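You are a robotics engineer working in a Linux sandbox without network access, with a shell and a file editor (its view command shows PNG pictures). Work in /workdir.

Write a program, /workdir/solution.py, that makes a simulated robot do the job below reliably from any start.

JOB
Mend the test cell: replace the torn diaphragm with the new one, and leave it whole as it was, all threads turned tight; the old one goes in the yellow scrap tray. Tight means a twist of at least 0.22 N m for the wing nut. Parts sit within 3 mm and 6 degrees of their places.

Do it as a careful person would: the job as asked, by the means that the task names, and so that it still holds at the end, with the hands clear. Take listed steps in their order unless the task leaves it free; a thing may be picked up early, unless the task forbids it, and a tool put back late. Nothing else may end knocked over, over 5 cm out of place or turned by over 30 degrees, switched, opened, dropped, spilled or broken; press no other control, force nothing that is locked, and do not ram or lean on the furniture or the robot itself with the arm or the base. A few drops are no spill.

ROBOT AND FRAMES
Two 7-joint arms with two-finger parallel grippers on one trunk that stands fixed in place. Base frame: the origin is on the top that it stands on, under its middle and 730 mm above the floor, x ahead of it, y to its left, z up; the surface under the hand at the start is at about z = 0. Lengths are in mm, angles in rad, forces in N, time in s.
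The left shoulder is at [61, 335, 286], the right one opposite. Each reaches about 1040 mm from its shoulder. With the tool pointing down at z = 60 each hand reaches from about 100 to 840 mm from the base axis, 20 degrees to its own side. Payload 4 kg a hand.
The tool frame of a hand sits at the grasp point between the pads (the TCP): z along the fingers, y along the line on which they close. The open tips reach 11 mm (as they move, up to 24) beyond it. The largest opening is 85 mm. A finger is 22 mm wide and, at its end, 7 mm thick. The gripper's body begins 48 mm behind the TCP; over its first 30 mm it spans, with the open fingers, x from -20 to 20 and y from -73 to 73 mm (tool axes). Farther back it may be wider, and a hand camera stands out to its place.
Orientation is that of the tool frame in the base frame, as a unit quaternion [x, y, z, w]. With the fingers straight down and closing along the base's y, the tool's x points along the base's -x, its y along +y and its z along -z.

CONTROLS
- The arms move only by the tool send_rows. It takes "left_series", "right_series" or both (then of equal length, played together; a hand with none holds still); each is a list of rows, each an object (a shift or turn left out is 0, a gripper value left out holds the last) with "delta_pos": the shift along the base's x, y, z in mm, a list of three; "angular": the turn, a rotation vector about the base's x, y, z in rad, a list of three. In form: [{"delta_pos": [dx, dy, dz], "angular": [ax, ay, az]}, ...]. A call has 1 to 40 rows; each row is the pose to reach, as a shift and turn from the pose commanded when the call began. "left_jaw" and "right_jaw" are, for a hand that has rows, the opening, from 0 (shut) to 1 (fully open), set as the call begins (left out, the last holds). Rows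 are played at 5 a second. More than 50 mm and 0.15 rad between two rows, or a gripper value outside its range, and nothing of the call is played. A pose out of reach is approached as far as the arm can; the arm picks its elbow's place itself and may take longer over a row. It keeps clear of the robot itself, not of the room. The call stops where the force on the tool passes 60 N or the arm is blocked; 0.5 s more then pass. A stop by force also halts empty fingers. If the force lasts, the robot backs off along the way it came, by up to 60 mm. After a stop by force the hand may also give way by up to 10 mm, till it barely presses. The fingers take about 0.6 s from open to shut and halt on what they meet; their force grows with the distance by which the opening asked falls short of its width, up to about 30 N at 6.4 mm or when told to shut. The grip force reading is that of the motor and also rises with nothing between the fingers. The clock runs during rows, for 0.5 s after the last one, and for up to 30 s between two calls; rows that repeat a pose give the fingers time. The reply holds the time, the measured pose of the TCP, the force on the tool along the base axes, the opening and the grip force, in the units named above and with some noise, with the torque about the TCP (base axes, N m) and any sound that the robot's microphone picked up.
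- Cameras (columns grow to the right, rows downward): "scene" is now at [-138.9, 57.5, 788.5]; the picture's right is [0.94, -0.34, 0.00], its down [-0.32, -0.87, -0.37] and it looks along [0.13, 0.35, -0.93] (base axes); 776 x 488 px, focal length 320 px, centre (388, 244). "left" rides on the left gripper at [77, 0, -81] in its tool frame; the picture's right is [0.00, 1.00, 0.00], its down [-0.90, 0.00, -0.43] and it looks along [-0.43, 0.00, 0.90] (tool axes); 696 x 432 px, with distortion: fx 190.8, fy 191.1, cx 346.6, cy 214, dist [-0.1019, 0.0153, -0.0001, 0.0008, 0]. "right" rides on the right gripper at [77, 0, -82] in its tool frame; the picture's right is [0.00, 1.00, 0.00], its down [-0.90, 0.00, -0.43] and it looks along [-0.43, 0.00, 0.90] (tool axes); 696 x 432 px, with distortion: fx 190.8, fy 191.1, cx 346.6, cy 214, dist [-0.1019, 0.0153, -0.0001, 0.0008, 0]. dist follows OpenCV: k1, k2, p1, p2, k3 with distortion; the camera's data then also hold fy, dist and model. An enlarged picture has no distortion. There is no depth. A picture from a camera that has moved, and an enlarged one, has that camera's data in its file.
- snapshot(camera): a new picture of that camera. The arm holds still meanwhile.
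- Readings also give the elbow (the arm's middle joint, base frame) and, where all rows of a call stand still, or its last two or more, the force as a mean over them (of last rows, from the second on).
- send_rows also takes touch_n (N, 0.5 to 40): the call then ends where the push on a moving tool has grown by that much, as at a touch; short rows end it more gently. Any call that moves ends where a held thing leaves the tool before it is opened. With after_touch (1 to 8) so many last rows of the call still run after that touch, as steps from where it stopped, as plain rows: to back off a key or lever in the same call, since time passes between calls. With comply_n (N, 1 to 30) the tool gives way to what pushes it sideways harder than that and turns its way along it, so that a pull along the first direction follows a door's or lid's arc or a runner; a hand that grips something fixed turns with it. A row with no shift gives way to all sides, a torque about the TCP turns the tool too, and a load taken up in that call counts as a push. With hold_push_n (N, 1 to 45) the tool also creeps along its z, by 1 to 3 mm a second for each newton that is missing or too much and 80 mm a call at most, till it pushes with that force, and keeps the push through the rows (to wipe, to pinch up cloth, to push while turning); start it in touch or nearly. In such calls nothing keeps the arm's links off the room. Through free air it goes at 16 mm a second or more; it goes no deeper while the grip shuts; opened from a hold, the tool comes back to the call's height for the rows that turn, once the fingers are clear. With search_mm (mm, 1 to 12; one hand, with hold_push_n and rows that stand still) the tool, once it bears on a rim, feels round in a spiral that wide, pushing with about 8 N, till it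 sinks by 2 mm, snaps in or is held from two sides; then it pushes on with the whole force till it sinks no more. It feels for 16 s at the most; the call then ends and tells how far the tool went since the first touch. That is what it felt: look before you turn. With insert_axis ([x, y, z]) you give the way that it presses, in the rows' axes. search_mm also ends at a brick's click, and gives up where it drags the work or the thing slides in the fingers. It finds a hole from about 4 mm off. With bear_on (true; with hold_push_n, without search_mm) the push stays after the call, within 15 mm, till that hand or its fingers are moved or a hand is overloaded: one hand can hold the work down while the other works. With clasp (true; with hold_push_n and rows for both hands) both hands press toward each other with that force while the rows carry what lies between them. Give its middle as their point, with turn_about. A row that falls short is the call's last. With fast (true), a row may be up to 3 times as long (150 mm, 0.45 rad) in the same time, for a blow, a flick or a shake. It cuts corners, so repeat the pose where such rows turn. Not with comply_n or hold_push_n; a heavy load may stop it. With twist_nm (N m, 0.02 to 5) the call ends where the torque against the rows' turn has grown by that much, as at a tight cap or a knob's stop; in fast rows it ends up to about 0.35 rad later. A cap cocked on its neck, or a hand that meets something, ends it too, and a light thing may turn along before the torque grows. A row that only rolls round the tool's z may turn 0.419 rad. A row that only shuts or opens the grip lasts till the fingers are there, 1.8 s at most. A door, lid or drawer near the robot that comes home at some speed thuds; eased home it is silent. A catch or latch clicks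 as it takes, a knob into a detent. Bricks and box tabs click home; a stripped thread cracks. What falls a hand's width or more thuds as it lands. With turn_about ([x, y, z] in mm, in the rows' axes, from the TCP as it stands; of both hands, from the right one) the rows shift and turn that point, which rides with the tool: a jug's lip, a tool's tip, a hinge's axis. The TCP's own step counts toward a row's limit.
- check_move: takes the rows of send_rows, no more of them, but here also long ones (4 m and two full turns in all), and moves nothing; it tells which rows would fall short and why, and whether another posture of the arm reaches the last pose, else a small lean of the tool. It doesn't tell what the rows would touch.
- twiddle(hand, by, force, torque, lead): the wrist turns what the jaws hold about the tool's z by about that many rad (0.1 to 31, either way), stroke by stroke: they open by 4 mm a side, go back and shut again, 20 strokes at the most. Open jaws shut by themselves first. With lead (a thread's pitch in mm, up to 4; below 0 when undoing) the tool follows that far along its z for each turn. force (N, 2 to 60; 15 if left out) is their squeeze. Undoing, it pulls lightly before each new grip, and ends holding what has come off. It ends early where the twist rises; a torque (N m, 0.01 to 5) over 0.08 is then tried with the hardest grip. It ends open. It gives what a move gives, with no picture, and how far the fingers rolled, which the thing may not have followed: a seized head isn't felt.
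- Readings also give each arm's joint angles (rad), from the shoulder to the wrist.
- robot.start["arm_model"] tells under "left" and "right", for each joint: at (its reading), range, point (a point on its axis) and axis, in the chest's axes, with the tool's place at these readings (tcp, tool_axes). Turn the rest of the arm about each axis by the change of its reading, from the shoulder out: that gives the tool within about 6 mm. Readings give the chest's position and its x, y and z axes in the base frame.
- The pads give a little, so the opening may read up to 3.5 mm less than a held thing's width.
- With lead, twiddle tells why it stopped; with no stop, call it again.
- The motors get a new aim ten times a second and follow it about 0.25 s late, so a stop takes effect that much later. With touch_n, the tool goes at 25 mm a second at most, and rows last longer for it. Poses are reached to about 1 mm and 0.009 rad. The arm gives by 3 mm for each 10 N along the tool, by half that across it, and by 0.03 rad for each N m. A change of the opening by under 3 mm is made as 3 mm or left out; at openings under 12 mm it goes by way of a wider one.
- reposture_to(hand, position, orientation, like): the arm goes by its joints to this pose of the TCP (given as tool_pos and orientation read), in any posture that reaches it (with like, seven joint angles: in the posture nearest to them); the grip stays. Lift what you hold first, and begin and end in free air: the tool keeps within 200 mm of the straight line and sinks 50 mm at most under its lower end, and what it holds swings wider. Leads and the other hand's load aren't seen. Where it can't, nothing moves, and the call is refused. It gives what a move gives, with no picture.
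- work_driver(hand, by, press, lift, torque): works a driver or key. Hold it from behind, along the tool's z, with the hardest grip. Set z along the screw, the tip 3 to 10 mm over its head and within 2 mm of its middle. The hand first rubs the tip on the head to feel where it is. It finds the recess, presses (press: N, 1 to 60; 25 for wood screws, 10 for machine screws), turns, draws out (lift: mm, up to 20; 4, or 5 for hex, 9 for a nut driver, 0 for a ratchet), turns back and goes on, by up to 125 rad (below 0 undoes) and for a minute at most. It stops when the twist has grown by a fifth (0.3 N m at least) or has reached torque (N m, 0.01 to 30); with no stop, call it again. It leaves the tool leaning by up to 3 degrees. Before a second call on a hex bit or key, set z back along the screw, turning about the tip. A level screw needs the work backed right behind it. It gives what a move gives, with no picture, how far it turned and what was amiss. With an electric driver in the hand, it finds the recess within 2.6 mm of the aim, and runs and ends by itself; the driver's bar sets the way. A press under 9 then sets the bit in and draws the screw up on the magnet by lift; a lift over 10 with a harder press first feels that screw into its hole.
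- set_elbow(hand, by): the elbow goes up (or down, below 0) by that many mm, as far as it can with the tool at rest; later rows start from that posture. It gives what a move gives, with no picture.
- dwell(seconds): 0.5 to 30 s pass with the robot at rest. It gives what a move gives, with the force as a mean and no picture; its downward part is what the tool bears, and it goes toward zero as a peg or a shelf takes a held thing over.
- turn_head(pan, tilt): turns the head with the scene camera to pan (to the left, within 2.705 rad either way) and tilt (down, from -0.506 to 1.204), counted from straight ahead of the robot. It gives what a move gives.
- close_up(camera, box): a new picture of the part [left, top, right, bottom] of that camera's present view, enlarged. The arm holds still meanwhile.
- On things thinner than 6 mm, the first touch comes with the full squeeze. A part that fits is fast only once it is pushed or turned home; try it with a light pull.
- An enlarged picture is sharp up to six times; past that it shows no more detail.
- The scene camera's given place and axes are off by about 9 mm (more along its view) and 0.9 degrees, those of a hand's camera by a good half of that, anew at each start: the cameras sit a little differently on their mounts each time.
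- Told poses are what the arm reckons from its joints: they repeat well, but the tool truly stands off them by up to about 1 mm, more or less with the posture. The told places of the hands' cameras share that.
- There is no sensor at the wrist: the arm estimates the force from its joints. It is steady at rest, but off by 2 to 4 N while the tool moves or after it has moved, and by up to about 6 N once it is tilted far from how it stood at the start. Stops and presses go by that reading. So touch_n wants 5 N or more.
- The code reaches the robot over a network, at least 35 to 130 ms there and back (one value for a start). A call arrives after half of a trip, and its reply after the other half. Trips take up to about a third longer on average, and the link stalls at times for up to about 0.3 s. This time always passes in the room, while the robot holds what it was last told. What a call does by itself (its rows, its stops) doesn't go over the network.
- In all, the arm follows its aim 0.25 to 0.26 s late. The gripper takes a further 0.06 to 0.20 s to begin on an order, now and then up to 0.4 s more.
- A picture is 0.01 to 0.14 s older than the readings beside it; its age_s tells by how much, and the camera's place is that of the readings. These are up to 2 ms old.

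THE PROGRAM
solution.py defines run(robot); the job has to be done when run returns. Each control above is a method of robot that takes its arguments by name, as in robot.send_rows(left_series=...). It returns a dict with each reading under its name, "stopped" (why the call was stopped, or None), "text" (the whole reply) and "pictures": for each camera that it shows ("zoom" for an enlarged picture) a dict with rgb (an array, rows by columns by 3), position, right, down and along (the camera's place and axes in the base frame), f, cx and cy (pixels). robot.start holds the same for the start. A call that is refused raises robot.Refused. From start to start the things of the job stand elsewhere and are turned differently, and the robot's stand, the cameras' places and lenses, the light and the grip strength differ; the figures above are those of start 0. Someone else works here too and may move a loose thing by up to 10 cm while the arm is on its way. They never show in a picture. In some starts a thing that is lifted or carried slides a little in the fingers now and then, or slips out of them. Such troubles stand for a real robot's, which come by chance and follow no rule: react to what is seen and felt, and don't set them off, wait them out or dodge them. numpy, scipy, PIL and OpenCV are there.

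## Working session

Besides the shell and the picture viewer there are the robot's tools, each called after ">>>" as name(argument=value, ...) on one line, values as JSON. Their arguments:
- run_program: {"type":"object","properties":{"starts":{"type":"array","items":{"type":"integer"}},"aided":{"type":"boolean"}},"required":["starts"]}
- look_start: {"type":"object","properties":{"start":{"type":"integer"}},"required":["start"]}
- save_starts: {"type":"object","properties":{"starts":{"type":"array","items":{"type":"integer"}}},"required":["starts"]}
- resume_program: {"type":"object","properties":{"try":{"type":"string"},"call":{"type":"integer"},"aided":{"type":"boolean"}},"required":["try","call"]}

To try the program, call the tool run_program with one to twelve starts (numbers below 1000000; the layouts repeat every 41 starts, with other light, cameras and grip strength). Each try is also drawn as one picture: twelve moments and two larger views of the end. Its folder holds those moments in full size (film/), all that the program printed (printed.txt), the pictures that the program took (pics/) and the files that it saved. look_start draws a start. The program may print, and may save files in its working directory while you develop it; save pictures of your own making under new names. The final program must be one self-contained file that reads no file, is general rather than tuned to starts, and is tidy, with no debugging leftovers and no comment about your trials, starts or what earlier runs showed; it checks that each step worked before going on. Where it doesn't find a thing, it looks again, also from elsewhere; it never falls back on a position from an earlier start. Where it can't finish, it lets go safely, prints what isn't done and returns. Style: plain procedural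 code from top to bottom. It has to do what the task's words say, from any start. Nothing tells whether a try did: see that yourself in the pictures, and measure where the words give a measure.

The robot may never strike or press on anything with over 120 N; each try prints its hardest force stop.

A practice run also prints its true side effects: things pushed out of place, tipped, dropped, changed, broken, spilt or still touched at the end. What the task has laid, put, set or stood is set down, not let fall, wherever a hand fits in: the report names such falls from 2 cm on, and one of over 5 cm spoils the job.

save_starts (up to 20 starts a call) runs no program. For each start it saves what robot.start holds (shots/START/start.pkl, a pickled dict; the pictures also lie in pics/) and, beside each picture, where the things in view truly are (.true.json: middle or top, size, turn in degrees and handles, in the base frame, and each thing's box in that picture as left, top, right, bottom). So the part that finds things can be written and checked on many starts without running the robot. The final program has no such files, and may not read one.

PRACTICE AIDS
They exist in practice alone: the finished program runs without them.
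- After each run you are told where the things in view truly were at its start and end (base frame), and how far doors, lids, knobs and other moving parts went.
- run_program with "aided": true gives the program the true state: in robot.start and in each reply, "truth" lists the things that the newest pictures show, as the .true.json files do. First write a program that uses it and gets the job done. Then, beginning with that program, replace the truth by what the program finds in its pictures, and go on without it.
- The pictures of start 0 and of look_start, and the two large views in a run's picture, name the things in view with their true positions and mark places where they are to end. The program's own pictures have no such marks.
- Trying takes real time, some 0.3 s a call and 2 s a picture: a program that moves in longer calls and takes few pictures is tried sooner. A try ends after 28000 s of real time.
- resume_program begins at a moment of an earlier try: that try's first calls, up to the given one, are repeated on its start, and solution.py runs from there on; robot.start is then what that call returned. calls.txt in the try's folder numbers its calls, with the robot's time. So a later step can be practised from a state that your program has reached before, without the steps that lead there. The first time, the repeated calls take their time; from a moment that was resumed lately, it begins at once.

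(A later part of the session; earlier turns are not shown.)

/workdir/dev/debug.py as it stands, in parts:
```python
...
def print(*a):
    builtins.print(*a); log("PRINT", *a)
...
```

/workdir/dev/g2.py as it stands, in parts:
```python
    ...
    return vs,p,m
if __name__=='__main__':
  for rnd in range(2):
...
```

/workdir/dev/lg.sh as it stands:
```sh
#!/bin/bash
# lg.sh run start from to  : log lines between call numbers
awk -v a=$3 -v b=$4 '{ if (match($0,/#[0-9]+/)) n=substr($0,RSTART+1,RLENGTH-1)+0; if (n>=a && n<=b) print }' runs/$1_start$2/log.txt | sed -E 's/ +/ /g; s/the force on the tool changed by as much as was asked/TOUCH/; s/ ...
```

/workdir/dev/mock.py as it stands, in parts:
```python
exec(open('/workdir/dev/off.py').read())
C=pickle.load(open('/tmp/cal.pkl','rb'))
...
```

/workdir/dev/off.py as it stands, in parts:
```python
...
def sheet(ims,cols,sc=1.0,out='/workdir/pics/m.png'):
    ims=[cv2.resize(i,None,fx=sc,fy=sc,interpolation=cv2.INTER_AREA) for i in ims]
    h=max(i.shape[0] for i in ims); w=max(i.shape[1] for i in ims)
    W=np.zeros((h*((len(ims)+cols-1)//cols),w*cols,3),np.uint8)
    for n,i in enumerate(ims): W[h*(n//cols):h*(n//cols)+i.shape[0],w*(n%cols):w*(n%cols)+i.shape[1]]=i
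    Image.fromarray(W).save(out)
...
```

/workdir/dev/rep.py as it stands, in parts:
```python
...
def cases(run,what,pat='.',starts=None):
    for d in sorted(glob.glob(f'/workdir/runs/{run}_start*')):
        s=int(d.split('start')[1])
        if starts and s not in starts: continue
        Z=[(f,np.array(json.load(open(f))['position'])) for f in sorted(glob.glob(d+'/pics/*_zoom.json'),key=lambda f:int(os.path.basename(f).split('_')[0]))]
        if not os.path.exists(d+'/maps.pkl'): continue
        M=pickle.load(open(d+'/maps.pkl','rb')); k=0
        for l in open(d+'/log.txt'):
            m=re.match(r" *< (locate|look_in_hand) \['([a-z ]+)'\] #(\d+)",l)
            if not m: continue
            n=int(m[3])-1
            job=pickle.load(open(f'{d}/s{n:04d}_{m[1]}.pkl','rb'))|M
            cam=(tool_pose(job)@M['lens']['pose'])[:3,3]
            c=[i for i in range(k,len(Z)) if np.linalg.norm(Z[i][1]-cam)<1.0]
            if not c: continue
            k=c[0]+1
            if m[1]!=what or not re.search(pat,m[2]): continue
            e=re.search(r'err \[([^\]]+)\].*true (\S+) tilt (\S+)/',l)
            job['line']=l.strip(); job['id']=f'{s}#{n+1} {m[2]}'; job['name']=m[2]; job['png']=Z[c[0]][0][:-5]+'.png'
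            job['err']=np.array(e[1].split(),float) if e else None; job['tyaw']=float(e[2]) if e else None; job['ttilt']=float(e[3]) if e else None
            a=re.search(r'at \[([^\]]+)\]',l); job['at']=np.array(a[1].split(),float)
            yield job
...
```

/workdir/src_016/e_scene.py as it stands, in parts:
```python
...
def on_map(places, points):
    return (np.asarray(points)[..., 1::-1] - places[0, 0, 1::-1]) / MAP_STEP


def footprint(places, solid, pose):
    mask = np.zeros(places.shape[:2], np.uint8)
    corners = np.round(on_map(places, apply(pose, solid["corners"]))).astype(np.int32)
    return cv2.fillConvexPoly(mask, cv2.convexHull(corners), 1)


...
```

```bash
cd /workdir; grep -h -c "leant" runs/019_start*/log.txt | tr '\n' ' '; grep "leant" runs/01[5-9]_start*/log.txt | sed -E 's/ +/ /g' | cut -c1-230 | head -20; ls dev; grep -h "stopped in" runs/019_start*/log.txt | grep -v "changed by as much" | sed -E 's/.*stopped in row [0-9]+//' | sort | uniq -c; cat src/g_*
```

```text
0 0 0 0 0 0 1 0 0 0 0 0 runs/019_start23/log.txt: #565 send8 t619 [119.5 171.3 107.4] az-25.4 F [15.7, -10.8, 7.4] Tz 0.21 o 0.0 e582 j3 0.77 j7 -1.43 {'twist_nm': 0.5} the left upper arm leant on something, up to 19 N
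build.sh
debug.py
e1.py
e2.py
e3.py
e4.py
e5.py
e6.py
e7.py
e8.py
e9.py
fits.sh
g1.py
g2.py
g3.py
g4.py
g5.py
g6.py
g7.py
g8.py
g9.py
lg.sh
lib0.py
lim.py
mk.sh
mock.py
mont.py
off.py
rep.py
sumchk.py
vis0.py
      3  (right hand): the held thing left the tool; the commanded pose is now the measured one
# -------------------------------------------------------------- the survey

HIGH = 350.0
GOOD_FIT = 0.25


def stand_aside(job, hand, place):
    """Lifts the hand that isn't needed and swings it away from a place."""
    job["hand"] = hand
    rise(job, HIGH + 50)
    base, start = job["bases"][hand], stance_now(job)
    first, radius = arm_bearing(job, start), apart(start, base)
    swing = arm_bearing(job, place) - SIDES[hand] * 120 * DEG - first
    if swing * SIDES[hand] < 0:
        way = [np.r_[base + (radius + (500 - radius) * share) * heading(first + swing * share) + start[2] * UP,
                     start[3] + swing * share, 0] for share in np.linspace(0, 1, int(abs(swing) / 0.07) + 2)[1:]]
        send(job, rows_through(job, way[:40]))


def easy_azimuth(job, place):
    return arm_bearing(job, place) - SIDES[job["hand"]] * 35 * DEG


def cell_seen_from_above(job, guess):
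    """Takes the better placed hand high over a guess; gives the cell's pose if it is there."""
    place = guess[:3, 3]
    idle, hand = sorted(SIDES, key=lambda name: -abs(apart(place, job["bases"][name]) - 480))
    job["hand"] = hand
    rise(job, HIGH)
    stand_aside(job, idle, place)
    job["hand"] = hand
    yaw = easy_azimuth(job, place) + wrap(yaw_of(guess) - easy_azimuth(job, place), TURN / 2)
    stance = np.r_[place[:2], HIGH, yaw, 0]
    if not (reachable(job, [stance]) and travel(job, stance, 85)):
        return None
    take_view(job)
    view = take_view(job, place + 40 * UP, 170)
    poses = [standing(place, yaw + turn) for turn in np.arange(-15, 16, 2.5) * DEG]
    pose = search(view, CLOSED_CELL, poses, [], grid(54, 3), 3, gap=6)[0]
    pose, quality = refine(view, CLOSED_CELL, pose, [], [4, 4, 8, 0.01, 0.01, 0.05], reaches=(3, 2, 1.5, 1, 1), gap=3)
    return standing(pose[:3, 3] * (1, 1, 0), yaw_of(pose)) if quality > GOOD_FIT else None


def find_cell(job):
    pictures = job["robot"].start["pictures"]
    pan, tilt = job["readings"]["head pan, tilt"]
    for look in (None, (pan + 0.5, tilt), (pan - 0.5, tilt), (0.0, 0.9), (-pan, tilt)):
        if look:
            order(job, "turn_head", pan=float(np.clip(look[0], -2.7, 2.7)), tilt=min(look[1], 1.2))
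            pictures = order(job, "snapshot", camera="scene")["pictures"]
        for score, guess in cell_candidates(view_of(pictures["scene"]), 3):
            pose = cell_seen_from_above(job, guess) if score > 0.45 else None
            if pose is not None:
                return pose
    raise Trouble("the test cell was not found")


def measure_cell(job, guess):
    """Views the closed cell from several sides; gives its pose and wide views of the bench round it."""
    place = guess[:3, 3]
    yaw = easy_azimuth(job, place) + wrap(yaw_of(guess) - easy_azimuth(job, place))
    wide, close, guesses = [], [], []
    for along, height, roll in ((0, 240, 60), (60, 240, 0), (-60, 240, 0), (-20, 150, 0), (0, 150, -70),
                                (0, 150, -135), (0, 240, -135)):
        stance = np.r_[place + along * heading(yaw) + height * UP, yaw + SIDES[job["hand"]] * roll * DEG, 0]
        if reachable(job, [stance]) and travel(job, stance):
            wide.append(take_view(job))
            close.append(take_view(job, place + 40 * UP, 115))
            guesses.append(search(close[-1], CLOSED_CELL, [guess], [], grid(21, 1.5), 1.5, gap=5)[0])
    if len(close) < 3:
        raise Trouble("the hand can't view the cell from enough sides")
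    pose, job["mount"], residual = calibrate(close, CLOSED_CELL, guesses)
    if residual > 0.9:
        raise Trouble("the cell doesn't look as it should")
    for view in wide:
        view["pose"] = view["told"] @ job["mount"]
    return pose, wide


def columns(job):
    """The robot's own uprights, as (foot, radius)."""
    return [(base, 50) for base in job["bases"].values()] + [(np.zeros(3), 62)]


def map_ground(job):
    """Notes how high the unknown things may be that stand where the bench wasn't seen bare."""
    places = job["places"]
    known = sum(footprint(places, thing["solids"][0], thing["pose"]) for thing in job["things"].values())
    unknown = (~job["bare"] & (cv2.dilate(known, disc(14)) == 0)).astype(np.uint8)
    unknown = cv2.morphologyEx(unknown, cv2.MORPH_OPEN, disc(4))
    depth = cv2.distanceTransform(unknown, cv2.DIST_L2, 5) * MAP_STEP
    job["ground"] = unknown * np.minimum(12 + 2.5 * depth, 280).astype(np.float32)
    for foot, radius in columns(job):
        job["ground"][np.linalg.norm(places - foot, axis=2) < radius - 10] = 160


def spot_by_colour(job, name, views):
    """The pose of the tray or of a loose diaphragm, from the view that shows it best."""
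    look = (24, is_yellow, (130, 110)) if name == "tray" else (3, is_red, (55, 55))
    found = [patch for view in views for patch in patches(view, job["places"], *look)]
    taken = [thing["pose"][:3, 3] for other, thing in job["things"].items()
             if other != name and thing["solids"] is DIAPHRAGM and name != "tray"]
    found = [patch for patch in found if all(apart(patch[1][:3, 3], place) > 40 for place in taken)]
    return min(found, key=lambda patch: patch[0])[1] if found else None


def lookouts(job, place):
    """Goes to one high stance after the other, over a place and round the cell, and yields the view from each."""
    middle = job["things"]["cell"]["pose"][:3, 3]
    spots = [place * (1, 1, 0), middle] + [middle + 110 * heading(angle) for angle in np.arange(6) * TURN / 6]
    for spot in spots:
        for turn in (0, -60 * DEG):
            stance = np.r_[spot + 240 * UP, easy_azimuth(job, spot) + SIDES[job["hand"]] * turn, 0]
            way = [at_height(stance_now(job), max(CLEAR, stance_now(job)[2])), stance]
            if (passable(job, [job["ground"]] * 2, hand_points(85), way) and reachable(job, way)
                    and travel(job, stance)):
                yield take_view(job)
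                break


def find_by_colour(job, name, views, place):
    """Notes where the tray or the new diaphragm stands, from views at hand or else from the lookouts."""
    for some in itertools.chain([views], ([view] for view in lookouts(job, place))):
        pose = spot_by_colour(job, name, some)
        if pose is not None:
            job["things"][name] = {"solids": TRAY if name == "tray" else DIAPHRAGM, "pose": pose}
            return
    raise Trouble(f"the {name} was not found")


def seat_of(job, name):
    return job["things"]["cell"]["pose"] @ standing((NUTS.get(name, 0), 0, PARTS[name]["seat"]))


def survey(job):
    """Finds the cell, the bare bench, the tray and the new diaphragm."""
    cell, views = measure_cell(job, find_cell(job))
    job["things"]["cell"] = {"solids": [PLATE, BODY] + BOLTS + STUDS, "pose": cell}
    for name in list(NUTS) + STACK + ["torn diaphragm"]:
        job["things"][name] = {"solids": PARTS[name]["solids"], "pose": seat_of(job, name)}
    job["places"] = (cell[:3, 3] + grid(420, MAP_STEP)).reshape(421, 421, 3)
    job["bare"] = sum(bare_bench(view, job["places"], cell, columns(job)) for view in views) > 0
    map_ground(job)
    for name in ("tray", "new diaphragm"):
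        find_by_colour(job, name, views, cell[:3, 3])
    map_ground(job)
```

View /workdir/runs/019_start23/film/11_623s.png

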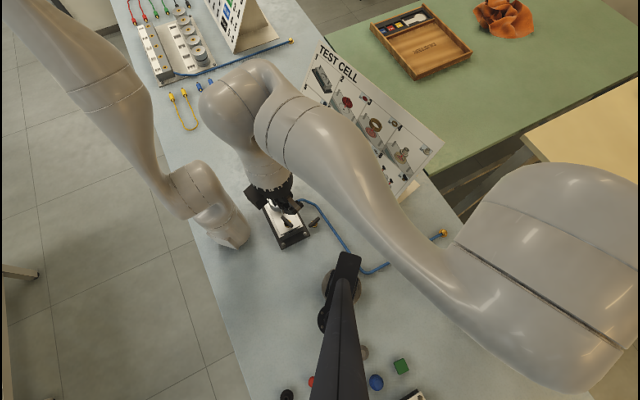

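```bash
cd /workdir; for s in 1 10 17 36 35; do echo "=== $s"; grep -E "< survey|< bring|PRINT|TRUTH" runs/019_start$s/log.txt | sed -E 's/ +/ /g; s/np.float64//g; s/array//g' | cut -c1-210 | uniq | head -30; done
```

```text
=== 1
 #7 TRUTH wing nut [178.0, 178.0, 75.0] yaw -135.0 tilt 0
 #19 TRUTH stud cap [-148.0, 4.0, 12.0] yaw -125.0 tilt 0
 < survey [] #37 False {'cell': (([226.45, 225.92, 0. ]), 45.1), 'tray': (([392.95, 349.42, 0. ]), 45.0), 'new diaphragm': (([81.45, 84.92, 0. ]), 90.0)}[-1.9 -0.62 2. ] checks 8 cpu 17.3
 < bring ['first wing nut', 'parking'] #87 [318.4 204.82 0. ] checks 1 cpu 1.0
 #90 TRUTH wing nut [319.0, 205.0, 14.0] yaw 15.0 tilt 0
 < bring ['second wing nut', 'parking'] #140 [226.56 126.93 0. ] checks 1 cpu 1.1
 #143 TRUTH wing nut [227.0, 126.0, 14.0] yaw -30.0 tilt 0
 < bring ['cover', 'parking'] #160 [205.11 331.96 0. ] checks 1 cpu 1.4
 #163 TRUTH cell cover [205.0, 333.0, 19.0] yaw -135.0 tilt 0
 #177 TRUTH square bung [-244.0, 3.0, 9.0] yaw -136.0 tilt 0
 < bring ['spring cap', 'parking'] #181 [ 78.01 176.25 0. ] checks 1 cpu 0.2
 #184 TRUTH spring cap [78.0, 177.0, 8.0] yaw -120.0 tilt 0
 < bring ['spring', 'parking'] #201 [170.05 84.43 0. ] checks 1 cpu 0.2
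 #204 TRUTH spring [170.0, 84.0, 15.0] yaw -180.0 tilt 0
 < bring ['piston', 'parking'] #226 [ 7.29 190.31 0. ] checks 3 cpu 0.2
 #229 TRUTH piston [8.0, 191.0, 14.0] yaw -148.0 tilt 0
 < bring ['clamp ring', 'parking'] #248 [-70.45 154.86 0. ] checks 2 cpu 0.2
 #251 TRUTH clamp ring [-71.0, 155.0, 7.0] yaw -119.0 tilt 0
 #266 TRUTH hose plug [612.0, 638.0, 8.0] yaw -32.0 tilt 90
 #266 TRUTH hose plug [581.0, 669.0, 8.0] yaw 103.0 tilt 90
 #266 TRUTH hose plug [542.0, 708.0, 8.0] yaw -19.0 tilt 90
 #266 TRUTH hose plug [511.0, 740.0, 8.0] yaw 122.0 tilt 90
 < bring ['torn diaphragm', 'in_tray'] #271 [383.05 339.52 4. ] checks 1 cpu 0.2
 #274 TRUTH torn diaphragm [382.0, 340.0, 14.0] yaw -119.0 tilt 0
 < bring ['new diaphragm', 'seat'] #292 [226.45 225.92 36. ] checks 1 cpu 0.1
 #295 TRUTH new diaphragm [227.0, 226.0, 46.0] yaw -64.0 tilt 0
 < bring ['clamp ring', 'seat'] #313 [226.45 225.92 39. ] checks 1 cpu 0.1
 < bring ['piston', 'seat'] #336 [226.45 225.92 39. ] checks 1 cpu 0.1
 < bring ['spring', 'seat'] #357 [226.45 225.92 45. ] checks 1 cpu 0.1
 < bring ['spring cap', 'seat'] #378 [226.45 225.92 70. ] checks 1 cpu 0.1
=== 10
 #7 TRUTH wing nut [107.0, 178.0, 75.0] yaw -135.0 tilt 0
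 #19 TRUTH stud cap [-219.0, 4.0, 12.0] yaw -125.0 tilt 0
 < survey [] #37 False {'cell': (([155.73, 226.07, 0. ]), 45.0), 'tray': (([322.23, 349.57, 0. ]), 45.0), 'new diaphragm': (([260.73, 175.07, 0. ]), 90.0)}[-4.07 2.48 9.52] checks 8 cpu 15.6
 < bring ['first wing nut', 'parking'] #86 [141.6 112.93 0. ] checks 1 cpu 1.0
 #89 TRUTH wing nut [141.0, 114.0, 14.0] yaw -15.0 tilt 0
 < bring ['second wing nut', 'parking'] #141 [275.93 247.3 0. ] checks 1 cpu 1.1
 #144 TRUTH wing nut [275.0, 248.0, 14.0] yaw -150.0 tilt 0
 < bring ['cover', 'parking'] #167 [-13.97 169.48 0. ] checks 4 cpu 1.4
 #170 TRUTH cell cover [-14.0, 170.0, 19.0] yaw 135.0 tilt 0
 < bring ['spring cap', 'parking'] #189 [339.57 226.1 0. ] checks 1 cpu 0.2
 #192 TRUTH spring cap [340.0, 226.0, 8.0] yaw 180.0 tilt 0
 #205 TRUTH hose plug [542.0, 638.0, 8.0] yaw -32.0 tilt 90
 #205 TRUTH hose plug [511.0, 669.0, 8.0] yaw 103.0 tilt 90
 < bring ['spring', 'parking'] #209 [389.07 275.6 0. ] checks 1 cpu 0.2
 #212 TRUTH spring [388.0, 276.0, 15.0] yaw -165.0 tilt 0
 < bring ['piston', 'parking'] #230 [233.52 105.87 0. ] checks 1 cpu 0.2
 #233 TRUTH piston [233.0, 107.0, 14.0] yaw -59.0 tilt 0
 #283 TRUTH blanking plug [-266.0, -42.0, 12.0] yaw -138.0 tilt 0
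 < bring ['clamp ring', 'parking'] #287 [-105.89 105.83 0. ] checks 35 cpu 0.4
 #290 TRUTH clamp ring [-106.0, 106.0, 7.0] yaw -120.0 tilt 0
 #306 TRUTH hose plug [471.0, 708.0, 8.0] yaw -19.0 tilt 90
 #306 TRUTH hose plug [440.0, 740.0, 8.0] yaw 122.0 tilt 90
 < bring ['torn diaphragm', 'in_tray'] #311 [322.23 349.57 4. ] checks 1 cpu 0.1
 #314 TRUTH torn diaphragm [322.0, 350.0, 14.0] yaw -149.0 tilt 0
 < bring ['new diaphragm', 'seat'] #332 [155.73 226.07 36. ] checks 1 cpu 0.1
 #335 TRUTH new diaphragm [156.0, 227.0, 46.0] yaw -166.0 tilt 0
 < bring ['clamp ring', 'seat'] #355 [155.73 226.07 39. ] checks 1 cpu 0.1
 < bring ['piston', 'seat'] #377 [155.73 226.07 39. ] checks 1 cpu 0.1
 #395 TRUTH spring [430.0, 311.0, 15.0] yaw -163.0 tilt 0
 PRINT Stopped: the spring was not found within reach. Not done: put the cell together; tighten the wing nuts.
=== 17
 #7 TRUTH wing nut [107.0, 178.0, 75.0] yaw -135.0 tilt 0
 #7 TRUTH hose plug [440.0, 740.0, 8.0] yaw 122.0 tilt 90
 #16 TRUTH stud cap [-219.0, 4.0, 12.0] yaw -125.0 tilt 0
 < survey [] #34 False {'cell': (([155.7 , 226.51, 0. ]), 44.9), 'tray': (([322.2 , 349.01, 0. ]), 45.0), 'new diaphragm': (([286.7 , 209.51, 0. ]), 90.0)}[ 5.65 5.19 13.04] checks 8 cpu 17.5
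 #80 TRUTH wing nut [142.0, 112.0, 117.0] yaw -30.0 tilt 4
 < bring ['first wing nut', 'parking'] #84 [141.32 113.41 0. ] checks 1 cpu 1.0
 #87 TRUTH wing nut [143.0, 112.0, 14.0] yaw -30.0 tilt 0
 < bring ['second wing nut', 'parking'] #135 [247.46 148.53 0. ] checks 1 cpu 1.4
 #138 TRUTH wing nut [247.0, 148.0, 14.0] yaw 30.0 tilt 0
 < bring ['cover', 'parking'] #161 [-14.12 170.3 0. ] checks 4 cpu 1.3
 #164 TRUTH cell cover [-14.0, 171.0, 19.0] yaw 135.0 tilt 0
 < bring ['spring cap', 'parking'] #189 [ 91.81 106.44 0. ] checks 5 cpu 0.2
 #192 TRUTH spring cap [93.0, 108.0, 8.0] yaw -135.0 tilt 0
 #271 TRUTH hose plug [542.0, 638.0, 8.0] yaw -32.0 tilt 90
 #271 TRUTH hose plug [511.0, 669.0, 8.0] yaw 103.0 tilt 90
 < bring ['spring', 'parking'] #275 [375.01 275.54 0. ] checks 35 cpu 0.5
 #278 TRUTH spring [374.0, 276.0, 15.0] yaw -75.0 tilt 0
 < bring ['piston', 'parking'] #382 [-77.87 120.94 0. ] checks 44 cpu 0.4
 #385 TRUTH piston [-78.0, 122.0, 14.0] yaw -134.0 tilt 0
 < bring ['clamp ring', 'parking'] #450 False checks 30 cpu 0.7
 < bring ['clamp ring', 'parking'] #480 False checks 30 cpu 0.7
 < bring ['clamp ring', 'parking'] #510 False checks 30 cpu 0.7
 < bring ['clamp ring', 'parking'] #540 False checks 30 cpu 0.6
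 < bring ['clamp ring', 'parking'] #570 False checks 30 cpu 0.6
 < bring ['clamp ring', 'parking'] #600 False checks 30 cpu 0.6
 < bring ['clamp ring', 'parking'] #630 False checks 30 cpu 0.7
 < bring ['clamp ring', 'parking'] #660 False checks 30 cpu 0.7
 < bring ['clamp ring', 'parking'] #690 False checks 30 cpu 0.6
 < bring ['clamp ring', 'parking'] #720 False checks 30 cpu 0.6
 < bring ['clamp ring', 'parking'] #750 False checks 30 cpu 0.6
=== 36
 #7 TRUTH wing nut [143.0, 214.0, 75.0] yaw -135.0 tilt 0
 #19 TRUTH stud cap [-183.0, 40.0, 12.0] yaw -125.0 tilt 0
 < survey [] #37 False {'cell': (([189.61, 262.1 , 0. ]), 45.0), 'tray': (([356.11, 385.6 , 0. ]), 45.0), 'new diaphragm': (([275.61, 228.1 , 0. ]), 135.0)}[0.2 3.26 4.07] checks 8 cpu 17.1
 < bring ['first wing nut', 'parking'] #110 [352.24 269.07 0. ] checks 1 cpu 1.1
 #113 TRUTH wing nut [353.0, 269.0, 14.0] yaw 45.0 tilt 0
 < bring ['second wing nut', 'parking'] #165 [161.24 134.84 0. ] checks 1 cpu 1.5
 #168 TRUTH wing nut [162.0, 135.0, 14.0] yaw -15.0 tilt 0
 PRINT The cover has slipped out of the fingers.
 < bring ['cover', 'parking'] #193 False checks 8 cpu 1.5
 #197 TRUTH cell cover [36.0, 149.0, 19.0] yaw 145.0 tilt 0
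 #210 TRUTH blanking plug [-231.0, -7.0, 12.0] yaw -138.0 tilt 0
 < bring ['cover', 'parking'] #214 [ 19.84 163.21 0. ] checks 1 cpu 1.3
 #217 TRUTH cell cover [20.0, 164.0, 19.0] yaw 135.0 tilt 0
 < bring ['spring cap', 'parking'] #312 [345.14 219.58 0. ] checks 36 cpu 0.5
 #315 TRUTH spring cap [346.0, 220.0, 8.0] yaw 15.0 tilt 0
 < bring ['spring', 'parking'] #398 [125.87 99.5 0. ] checks 34 cpu 0.5
 #401 TRUTH spring [126.0, 100.0, 15.0] yaw -60.0 tilt 0
 < bring ['piston', 'parking'] #529 [-57.97 113.76 0. ] checks 57 cpu 0.6
 #532 TRUTH piston [-57.0, 114.0, 14.0] yaw -141.0 tilt 0
 < bring ['clamp ring', 'parking'] #571 False checks 19 cpu 0.7
 < bring ['clamp ring', 'parking'] #590 False checks 19 cpu 0.6
 < bring ['clamp ring', 'parking'] #609 False checks 19 cpu 0.7
 < bring ['clamp ring', 'parking'] #628 False checks 19 cpu 0.7
 < bring ['clamp ring', 'parking'] #647 False checks 19 cpu 0.6
 < bring ['clamp ring', 'parking'] #666 False checks 19 cpu 0.7
 < bring ['clamp ring', 'parking'] #685 False checks 19 cpu 0.6
 < bring ['clamp ring', 'parking'] #704 False checks 19 cpu 0.6
 < bring ['clamp ring', 'parking'] #723 False checks 19 cpu 0.6
 < bring ['clamp ring', 'parking'] #742 False checks 19 cpu 0.6
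 < bring ['clamp ring', 'parking'] #761 False checks 19 cpu 0.7
=== 35
 #7 TRUTH wing nut [143.0, 214.0, 75.0] yaw -135.0 tilt 0
 #20 TRUTH stud cap [-183.0, 40.0, 12.0] yaw -125.0 tilt 0
 < survey [] #37 False {'cell': (([191.29, 261.87, 0. ]), 45.1), 'tray': (([358.29, 385.87, 0. ]), 45.0), 'new diaphragm': (([ 52.29, 165.87, 0. ]), 90.0)}[ 3.13 -6.23 6.12] checks 8 cpu 17.6
 < bring ['first wing nut', 'parking'] #107 [184.44 155.79 0. ] checks 1 cpu 1.5
 #110 TRUTH wing nut [184.0, 156.0, 14.0] yaw -30.0 tilt 0
 #154 TRUTH square bung [-279.0, 39.0, 9.0] yaw -136.0 tilt 0
 < bring ['second wing nut', 'parking'] #158 [127.96 113.25 0. ] checks 1 cpu 1.5
 #161 TRUTH wing nut [128.0, 114.0, 14.0] yaw 45.0 tilt 0
 < bring ['cover', 'parking'] #179 [353.97 241. 0. ] checks 1 cpu 1.2
 #182 TRUTH cell cover [353.0, 241.0, 19.0] yaw -150.0 tilt 0
 < bring ['spring cap', 'parking'] #200 [269.32 141.83 0. ] checks 1 cpu 0.2
 #203 TRUTH spring cap [269.0, 142.0, 8.0] yaw -45.0 tilt 0
 < bring ['spring', 'parking'] #334 [234.07 92.26 0. ] checks 58 cpu 0.5
 #337 TRUTH spring [235.0, 93.0, 15.0] yaw -60.0 tilt 0
 < bring ['piston', 'parking'] #507 [191.03 389.15 0. ] checks 46 cpu 0.4
 #510 TRUTH piston [191.0, 390.0, 14.0] yaw -120.0 tilt 0
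 < bring ['clamp ring', 'parking'] #744 [-48.92 162.38 0. ] checks 17 cpu 0.2
 #747 TRUTH clamp ring [-49.0, 162.0, 7.0] yaw -120.0 tilt 0
 #812 TRUTH hose plug [577.0, 673.0, 8.0] yaw -32.0 tilt 90
 #812 TRUTH hose plug [546.0, 704.0, 8.0] yaw 103.0 tilt 90
 #812 TRUTH hose plug [506.0, 744.0, 8.0] yaw -19.0 tilt 90
 < bring ['torn diaphragm', 'in_tray'] #818 [358.29 385.87 4. ] checks 1 cpu 0.1
 #821 TRUTH torn diaphragm [359.0, 386.0, 14.0] yaw -151.0 tilt 0
 < bring ['new diaphragm', 'seat'] #839 [191.29 261.87 36. ] checks 1 cpu 0.1
 #842 TRUTH new diaphragm [190.0, 262.0, 46.0] yaw -110.0 tilt 0
 #1146 TRUTH blanking plug [-231.0, -7.0, 12.0] yaw -138.0 tilt 0
 #1146 TRUTH square bung [-185.0, -55.0, 9.0] yaw -125.0 tilt 0
 < bring ['clamp ring', 'seat'] #1237 False checks 80 cpu 0.4
 < bring ['clamp ring', 'parking'] #1244 [ 64.22 162.61 0. ] checks 1 cpu 0.2
 #1247 TRUTH clamp ring [64.0, 164.0, 7.0] yaw -105.0 tilt 0
```

```bash
cd /workdir; for s in 1 10; do echo "=== $s"; tail -40 runs/019_start$s/log.txt | sed -E 's/ +/ /g; s/np.float64//g; s/array//g' | cut -c1-240 | head -34; done; cat dev/sumchk.py dev/off.py
```

```text
=== 1
 < over_cell ['first wing nut'] #418 False checks 0 cpu 0.0
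 < plan_taking ['first wing nut'] #418 False checks 0 cpu 0.0
 < plan_taking ['first wing nut'] #418 False checks 0 cpu 0.0
 #419 CHK 2 [171.45 321.18 240. ] az45 lean0 right hand would fall short: row 2 (row 2: the arm would meet the other arm; short by 17.0 mm and 0.017 rad; another posture of the arm reaches the last pose)
 #420 CHK 3 [171.45 321.18 240. ] az-15 lean0 right hand would fall short: row 3 (row 3: the arm would meet the other arm; short by 16.0 mm and 0.105 rad; no clear posture reaches the last pose from here; it does with the tool turned by [0.
 #421 CHK 2 [116.45 225.92 240. ] az49 lean0 right hand would fall short: row 2 (row 2: the arm would meet the other arm; short by 39.0 mm and 0.052 rad; no clear posture reaches the last pose from here; it does with the tool turned by [0.1
 #423 send1 t572 [227.6 225.2 149.6] az38.5 F [-0.9, -1.4, 1.3] Tz -0.1 o 65.6 e587 j3 -0.10 j7 -0.66 
 #424 send7 t576 [116.5 226. 240.8] az-10.9 F [-0.5, -0.8, 1.4] Tz -0.12 o 65.6 e594 j3 -0.77 j7 -2.00 
 #425 set_0 t577 [116.6 226.2 240.9] az-10.7 F [-1.0, -0.7, 1.4] Tz -0.11 o 65.6 e594 j3 -0.77 j7 -1.99 
 < plan_taking ['first wing nut'] #427 False checks 0 cpu 0.0
 > over_cell ['first wing nut'] #427
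 #428 send7 t583 [226.1 226.1 141.5] az38.2 F [-1.1, -0.3, 1.3] Tz 0.16 o 65.6 e531 j3 -0.90 j7 -1.08 
 < over_cell ['first wing nut'] #428 False checks 0 cpu 0.0
 < plan_taking ['first wing nut'] #428 False checks 0 cpu 0.0
 < plan_taking ['first wing nut'] #428 False checks 0 cpu 0.0
 < plan_taking ['first wing nut'] #428 False checks 0 cpu 0.0
 < plan_taking ['first wing nut'] #428 False checks 0 cpu 0.0
 #430 send1 t584 [225.9 226. 150.1] az38.0 F [-0.1, 0.7, 0.0] Tz -0.03 o 65.6 e535 j3 -0.90 j7 -1.07 
 #431 send4 t587 [171.5 130.9 239.9] az41.5 F [0.4, 1.1, 1.9] Tz 0.3 o 65.6 e620 j3 -1.05 j7 -1.11 
 #432 TRUTH square bung [-55.0, -183.0, 9.0] yaw -141.0 tilt 0
 < plan_taking ['first wing nut'] #433 False checks 0 cpu 0.0
 > over_cell ['first wing nut'] #433
 #434 send4 t592 [226.3 225.2 141.1] az38.4 F [-0.9, -0.7, 1.6] Tz 0.02 o 65.6 e532 j3 -0.90 j7 -1.07 
 < over_cell ['first wing nut'] #434 False checks 0 cpu 0.0
 < plan_taking ['first wing nut'] #434 False checks 0 cpu 0.0
 < plan_taking ['first wing nut'] #434 False checks 0 cpu 0.0
 < plan_taking ['first wing nut'] #434 False checks 0 cpu 0.0
 < plan_taking ['first wing nut'] #434 False checks 0 cpu 0.0
 #436 send1 t593 [226. 226.5 150.9] az38.4 F [-1.0, -0.1, 0.4] Tz -0.04 o 65.6 e536 j3 -0.90 j7 -1.07 
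 #437 send4 t595 [281.3 130.1 240.5] az29.2 F [0.6, -0.1, 0.9] Tz 0.04 o 65.6 e606 j3 -0.99 j7 -1.07 
 < plan_taking ['first wing nut'] #439 False checks 0 cpu 0.0
 > over_cell ['first wing nut'] #439
 #440 send4 t601 [226.2 225.5 141.7] az38.5 F [-1.6, -1.8, 0.3] Tz 0.12 o 65.6 e532 j3 -0.90 j7 -1.08 
 < over_cell ['first wing nut'] #440 False checks 0 cpu 0.0
=== 10
 #377 send19 t492 [156.3 225.8 78.4] az44.9 F [-0.4, -0.4, 0.1] Tz 0.03 o 22.0 e571 j3 0.00 j7 -0.61 {'touch_n': 6} stopped in row 19 (right hand): the force on the tool changed by as much as was asked; the commanded pose now lies on the ro
 < lower_onto [] #377 True off goal [ 0.24 -0.81 0.06] checks 0 cpu 0.1
 < bring ['piston', 'seat'] #377 [155.73 226.07 39. ] checks 1 cpu 0.1
 > release ['piston'] #377
 #378 send3 t493 [156.3 225.8 78.4] az44.9 F [-0.4, -0.5, -0.4] Tz 0.04 o 40.0 e571 j3 0.00 j7 -0.61 
 #379 send1 t495 [155.4 225.8 120.5] az44.9 F [-1.2, 1.3, 0.3] Tz 0.04 o 40.0 e588 j3 0.00 j7 -0.62 
 < locate ['piston'] #380 True q [0.45, 0.21, 0.21] at [155.06 225.19 39. ] err [ 0.06 -0.81 -0.5 ] yaw 45.7 true -133.0 tilt 0/0.0 checks 0 cpu 0.2
 < release ['piston'] #380 True checks 0 cpu 0.2
 < carry ['piston', 'seat'] #380 False checks 3 cpu 0.7
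 > carry ['spring', 'seat'] #380
 > pick ['spring', 'seat'] #380
 < plan_taking ['spring'] #382 [0.26 0. ] checks 2 cpu 0.0
 #383 send6 t498 [388.6 276.3 121.8] az15.1 F [0.3, 0.6, 0.0] Tz 0.16 o 50.0 e470 j3 0.11 j7 -0.78 
 #384 send1 t498 [389.4 275.5 116.8] az15.1 F [-1.4, -0.2, 0.3] Tz 0.21 o 50.0 e470 j3 0.11 j7 -0.77 
 < locate ['spring'] #385 True q [0.47, 0.46, 0.52] at [388.62 275.64 -0. ] err [ 0.62 -0.36 -0. ] yaw -132.1 true -165.0 tilt 0/0.0 checks 0 cpu 0.8
 #386 send2 t500 [388.6 276. 65.7] az15.1 F [0.7, 0.9, -0.9] Tz 0.11 o 50.0 e455 j3 0.11 j7 -0.77 
 #387 send3 t501 [388.1 275.4 55.3] az15.1 F [0.3, 0.5, 1.0] Tz 0.2 o 50.0 e452 j3 0.11 j7 -0.77 {'touch_n': 12} 
 #388 send4 t503 [389. 276. 35.7] az15.1 F [-1.1, 0.3, -1.0] Tz 0.06 o 50.0 e442 j3 0.10 j7 -0.77 {'touch_n': 12} 
 #389 send3 t505 [389.1 276.1 35.7] az15.1 F [-1.1, 0.3, -0.9] Tz 0.05 o 0.0 e442 j3 0.10 j7 -0.77 
 #390 send2 t507 [389.7 275.2 35.6] az15.1 F [-0.8, -0.4, 0.3] Tz 0.02 o 49.7 e443 j3 0.10 j7 -0.77 
 #391 send2 t508 [389.3 274.7 117.9] az15.1 F [0.0, 0.7, 0.0] Tz 0.14 o 49.7 e472 j3 0.10 j7 -0.77 
 < pick ['spring', 'seat'] #391 False checks 2 cpu 0.8
 > pick ['spring', 'seat'] #391
 < plan_taking ['spring'] #393 [0.26 0. ] checks 2 cpu 0.0
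 #394 send1 t508 [389. 276.1 117.1] az15.1 F [0.1, 0.1, -0.4] Tz 0.15 o 49.7 e470 j3 0.10 j7 -0.78 
 #395 TRUTH spring [430.0, 311.0, 15.0] yaw -163.0 tilt 0
 < locate ['spring'] #395 False q [0.01, 0.01, 0.01] at [388.62 275.64 -0. ] err [-41.38 -35.36 -0. ] yaw -132.1 true -163.0 tilt 0/0.0 checks 0 cpu 0.8
 #397 send1 t510 [388.6 275.4 149.5] az15.1 F [-0.3, 0.5, -0.7] Tz 0.16 o 49.7 e476 j3 0.11 j7 -0.78 
 #398 send6 t512 [155.3 226.9 241.3] az45.0 F [-1.2, 0.8, 0.1] Tz 0.06 o 49.7 e620 j3 -0.02 j7 -0.62 
 #402 send3 t537 [266.3 226.1 239.6] az34.9 F [0.0, 0.6, -0.3] Tz 0.04 o 49.7 e597 j3 0.05 j7 -0.58 
 #405 CHK 2 [100.73 321.33 240. ] az51 lean0 right hand would fall short: row 2 (row 2: the arm would meet the other arm; short by 91.0 mm and 0.14 rad; no clear posture reaches the last pose from here)
 #406 CHK 3 [100.73 321.33 240. ] az-9 lean0 right hand would fall short: row 3 (row 3: the arm would meet the other arm; short by 74.0 mm and 0.279 rad; no clear posture reaches the last pose from here)
 #407 CHK 2 [ 45.73 226.07 240. ] az56 lean0 right hand would fall short: row 2 (row 2: the arm would meet the other arm; short by 101.0 mm and 0.175 rad; no clear posture reaches the last pose from here; it does with the tool turned by [0.
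 #408 CHK 2 [ 45.73 226.07 240. ] az-4 lean0 right hand would fall short: row 2 (row 2: the arm would meet the other arm; short by 95.0 mm and 0.279 rad; no clear posture reaches the last pose from here; it does with the tool turned by [0.5
import sys,re
for f in sys.argv[1:]:
    print(f); cur=None
    for l in open(f):
        m=re.match(r'(\S+) (-?\d+) (every row|right hand would|REFUSED)(.*)',l)
        if not m: continue
        if m[1]!=cur: cur=m[1]; print('\n  ',cur,end=': ')
        if m[3]=='every row': print(m[2]+':ok',end=' ')
        else:
            k=re.search(r'row (\d): (.*?); short by ([\d.]+) mm and ([\d.]+)',l)
            print(f"{m[2]}:r{k[1]}[{k[2].replace('the arm would meet ','')[:14]},{float(k[3]):.0f},{float(k[4]):.2f}]" if k else l[:80],end=' ')
    print()
import pickle,json,glob,sys,time,os
from PIL import Image
for f in sorted(glob.glob('/workdir/src/[a-z]_*.py')): exec(compile(open(f).read(),f,'exec'))
np.set_printoptions(precision=2,suppress=True,linewidth=170)
def loadpic(png):
    d=json.load(open(png[:-4]+'.json')); d={k:(np.array(v) if isinstance(v,list) else v) for k,v in d.items()}
    d['rgb']=np.array(Image.open(png).convert('RGB')); return d
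def draw(view,items,k=1,gap=1.0):
    im=cv2.resize(view['rgb'],None,fx=k,fy=k,interpolation=cv2.INTER_CUBIC)
    for it in items:
        P,T=seen_edges(view,it[0],it[1],it[2] if len(it)>2 else [],gap)
        for q in project(view,apply(it[1],P)): cv2.circle(im,tuple(np.round(((q+.5)*k-.5)*16).astype(int)),10,(0,255,0),-1,cv2.LINE_AA,4)
    return im
def sheet(ims,cols,sc=1.0,out='/workdir/pics/m.png'):
    ims=[cv2.resize(i,None,fx=sc,fy=sc,interpolation=cv2.INTER_AREA) for i in ims]
    h=max(i.shape[0] for i in ims); w=max(i.shape[1] for i in ims)
    W=np.zeros((h*((len(ims)+cols-1)//cols),w*cols,3),np.uint8)
    for n,i in enumerate(ims): W[h*(n//cols):h*(n//cols)+i.shape[0],w*(n%cols):w*(n%cols)+i.shape[1]]=i
    Image.fromarray(W).save(out)
import builtins
def fit_dims(build,d,free,items,reaches=(1,.7,.5,.4,.3),gap=1.5,posefree=(1,1,0,0,0,1),prior=2.0):
    """items: list of [view,pose,others]; fits dims + per-item pose"""
    G=globals(); d=dict(d)
    def outl(dd,eye,tape):
        it=iter(tape) if tape else None
        def myint(x):
            if it is not None: return next(it)
            tape.append(builtins.int(x)); return tape[-1]
        sol=build(dd); G['int']=myint
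        try: L=[outline(s,eye,gap) for s in sol]
        finally: del G['int']
        return sol,np.concatenate([l[0] for l in L]),np.concatenate([l[1] for l in L])
    pf=[i for i in range(6) if posefree[i]]
    for reach in reaches:
        n=len(free); blocks=[]
        for v,pose,others in items:
            eye=apply(inverse(pose),v['pose'][:3,3]); tape=[]
            sol,P,T=outl(d,eye,tape)
            k=in_frame(v,project(v,apply(pose,P))); k[k]=~hidden(apply(pose,P[k]),v['pose'][:3,3],[(sol,pose)]+others+v['fingers'])
            q,nr=edges_in_picture(v,pose,P[k],T[k]); sc=pixels_per_mm(v,pose[:3,3])
            o,w=edge_offsets(v,q,nr,reach*sc)
            J=[]
            for f in free:
                dd=dict(d); dd[f]+=1e-3
                J.append(((project(v,apply(pose,outl(dd,eye,tape)[1][k]))-q)*nr).sum(1)/1e-3)
            for i in pf:
                J.append(((project(v,apply(nudged(pose,1e-4*np.eye(6)[i],pose),P[k]))-q)*nr).sum(1)/1e-4)
            blocks.append((np.stack(J,1)/sc,o/sc,w))
        m=len(pf); N=n+m*len(items); A=np.zeros((sum(len(b[1]) for b in blocks),N)); r=0
        for j,(J,o,w) in enumerate(blocks):
            A[r:r+len(o),:n]=J[:,:n]; A[r:r+len(o),n+m*j:n+m*j+m]=J[:,n:]; r+=len(o)
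        sp=np.r_[[prior]*n,np.tile([2 if i<3 else .05 for i in pf],len(items))]
        o=np.concatenate([b[1] for b in blocks]); w=np.concatenate([b[2] for b in blocks])
        st=fit_step(A,o,w,reach,np.zeros(N),sp)
        for i,f in enumerate(free): d[f]=float(d[f]+st[i])
        for j,it in enumerate(items):
            s6=np.zeros(6); s6[pf]=st[n+m*j:n+m*j+m]; it[1]=nudged(it[1],s6,it[1])
    return {k:round(v,2) for k,v in d.items()}
```

```bash
cd /workdir; dev/lg.sh 019 10 398 500 190 | grep -v CHK | head -40; cat > dev/mp.py <<'EOF'
exec(open('/workdir/dev/off.py').read())
def loadjob(d,which=-1,pat='s*'):
    job=pickle.load(open(sorted(glob.glob(d+'/'+pat+'.pkl'))[which],'rb')); job.update(pickle.load(open(d+'/maps.pkl','rb'))); return job
def mapim(job,extra=[],half=330):
    g=job['ground']; im=np.where((g>0)[...,None],np.stack([120+g/2.2,60+0*g,60+0*g],-1),(215,215,215)).astype(np.uint8)
    for n,t in job['things'].items():
        f=sum(footprint(job['places'],s,t['pose']) for s in t['solids'])>0
        im[f]={'cell':(60,60,60),'tray':(220,200,0),'cover':(0,120,200),'new diaphragm':(255,0,0)}.get(n,(0,150,0))
    r=np.linalg.norm(job['places']-job['bases']['right'],axis=2)
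    for R in (300,500,700,750): im[np.abs(r-R)<1]=(0,0,255)
    im=cv2.resize(im,None,fx=2,fy=2,interpolation=cv2.INTER_NEAREST)
    for p,c in extra: cv2.circle(im,tuple(int(v*2) for v in on_map(job['places'],np.array(p,float)[None])[0]),3,c,-1)
    im=im[420-half:420+half,420-half:420+half]
    return np.ascontiguousarray(im)
if __name__=='__main__':
    ims=[]
    for s in sys.argv[2:]:
        job=loadjob('/workdir/runs/%s_start%s'%(sys.argv[1],s)); im=mapim(job)
        cv2.putText(im,s,(10,30),0,1,(255,255,255),2); ims.append(im)
    print(job['places'][0,0],job['places'][0,-1],job['places'][-1,0])
    sheet(ims,3,0.8)
EOF
python3 dev/mp.py 019 17 36 35 1 10 0
```

```text
 #398 send6 t512 [155.3 226.9 241.3] az45.0 F [-1.2, 0.8, 0.1] Tz 0.06 o 49.7 e620 j3 -0.02 j7 -0.62 
 #402 send3 t537 [266.3 226.1 239.6] az34.9 F [0.0, 0.6, -0.3] Tz 0.04 o 49.7 e597 j3 0.05 j7 -0.58 
 #410 send5 t563 [100.2 130.3 239.7] az49.8 F [0.4, 0.6, 1.2] Tz 0.05 o 49.7 e670 j3 -0.05 j7 -0.64 
 #414 send3 t565 [211.5 130.5 239.6] az36.8 F [-0.3, 0.3, 0.1] Tz -0.1 o 49.7 e660 j3 0.02 j7 -0.60 
 PRINT Stopped: the spring was not found within reach. Not done: put the cell together; tighten the wing nuts.
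 > clear_away [] #416
 #417 send3 t572 [210.7 130.5 239.8] az36.9 F [-0.3, 0.2, 0.3] Tz -0.1 o 69.5 e660 j3 0.02 j7 -0.60 
 < clear_away [] #417 False cpu 0.0
[-335.19 -264.93    0.  ] [-335.19  575.07    0.  ] [ 504.81 -264.93    0.  ]
```

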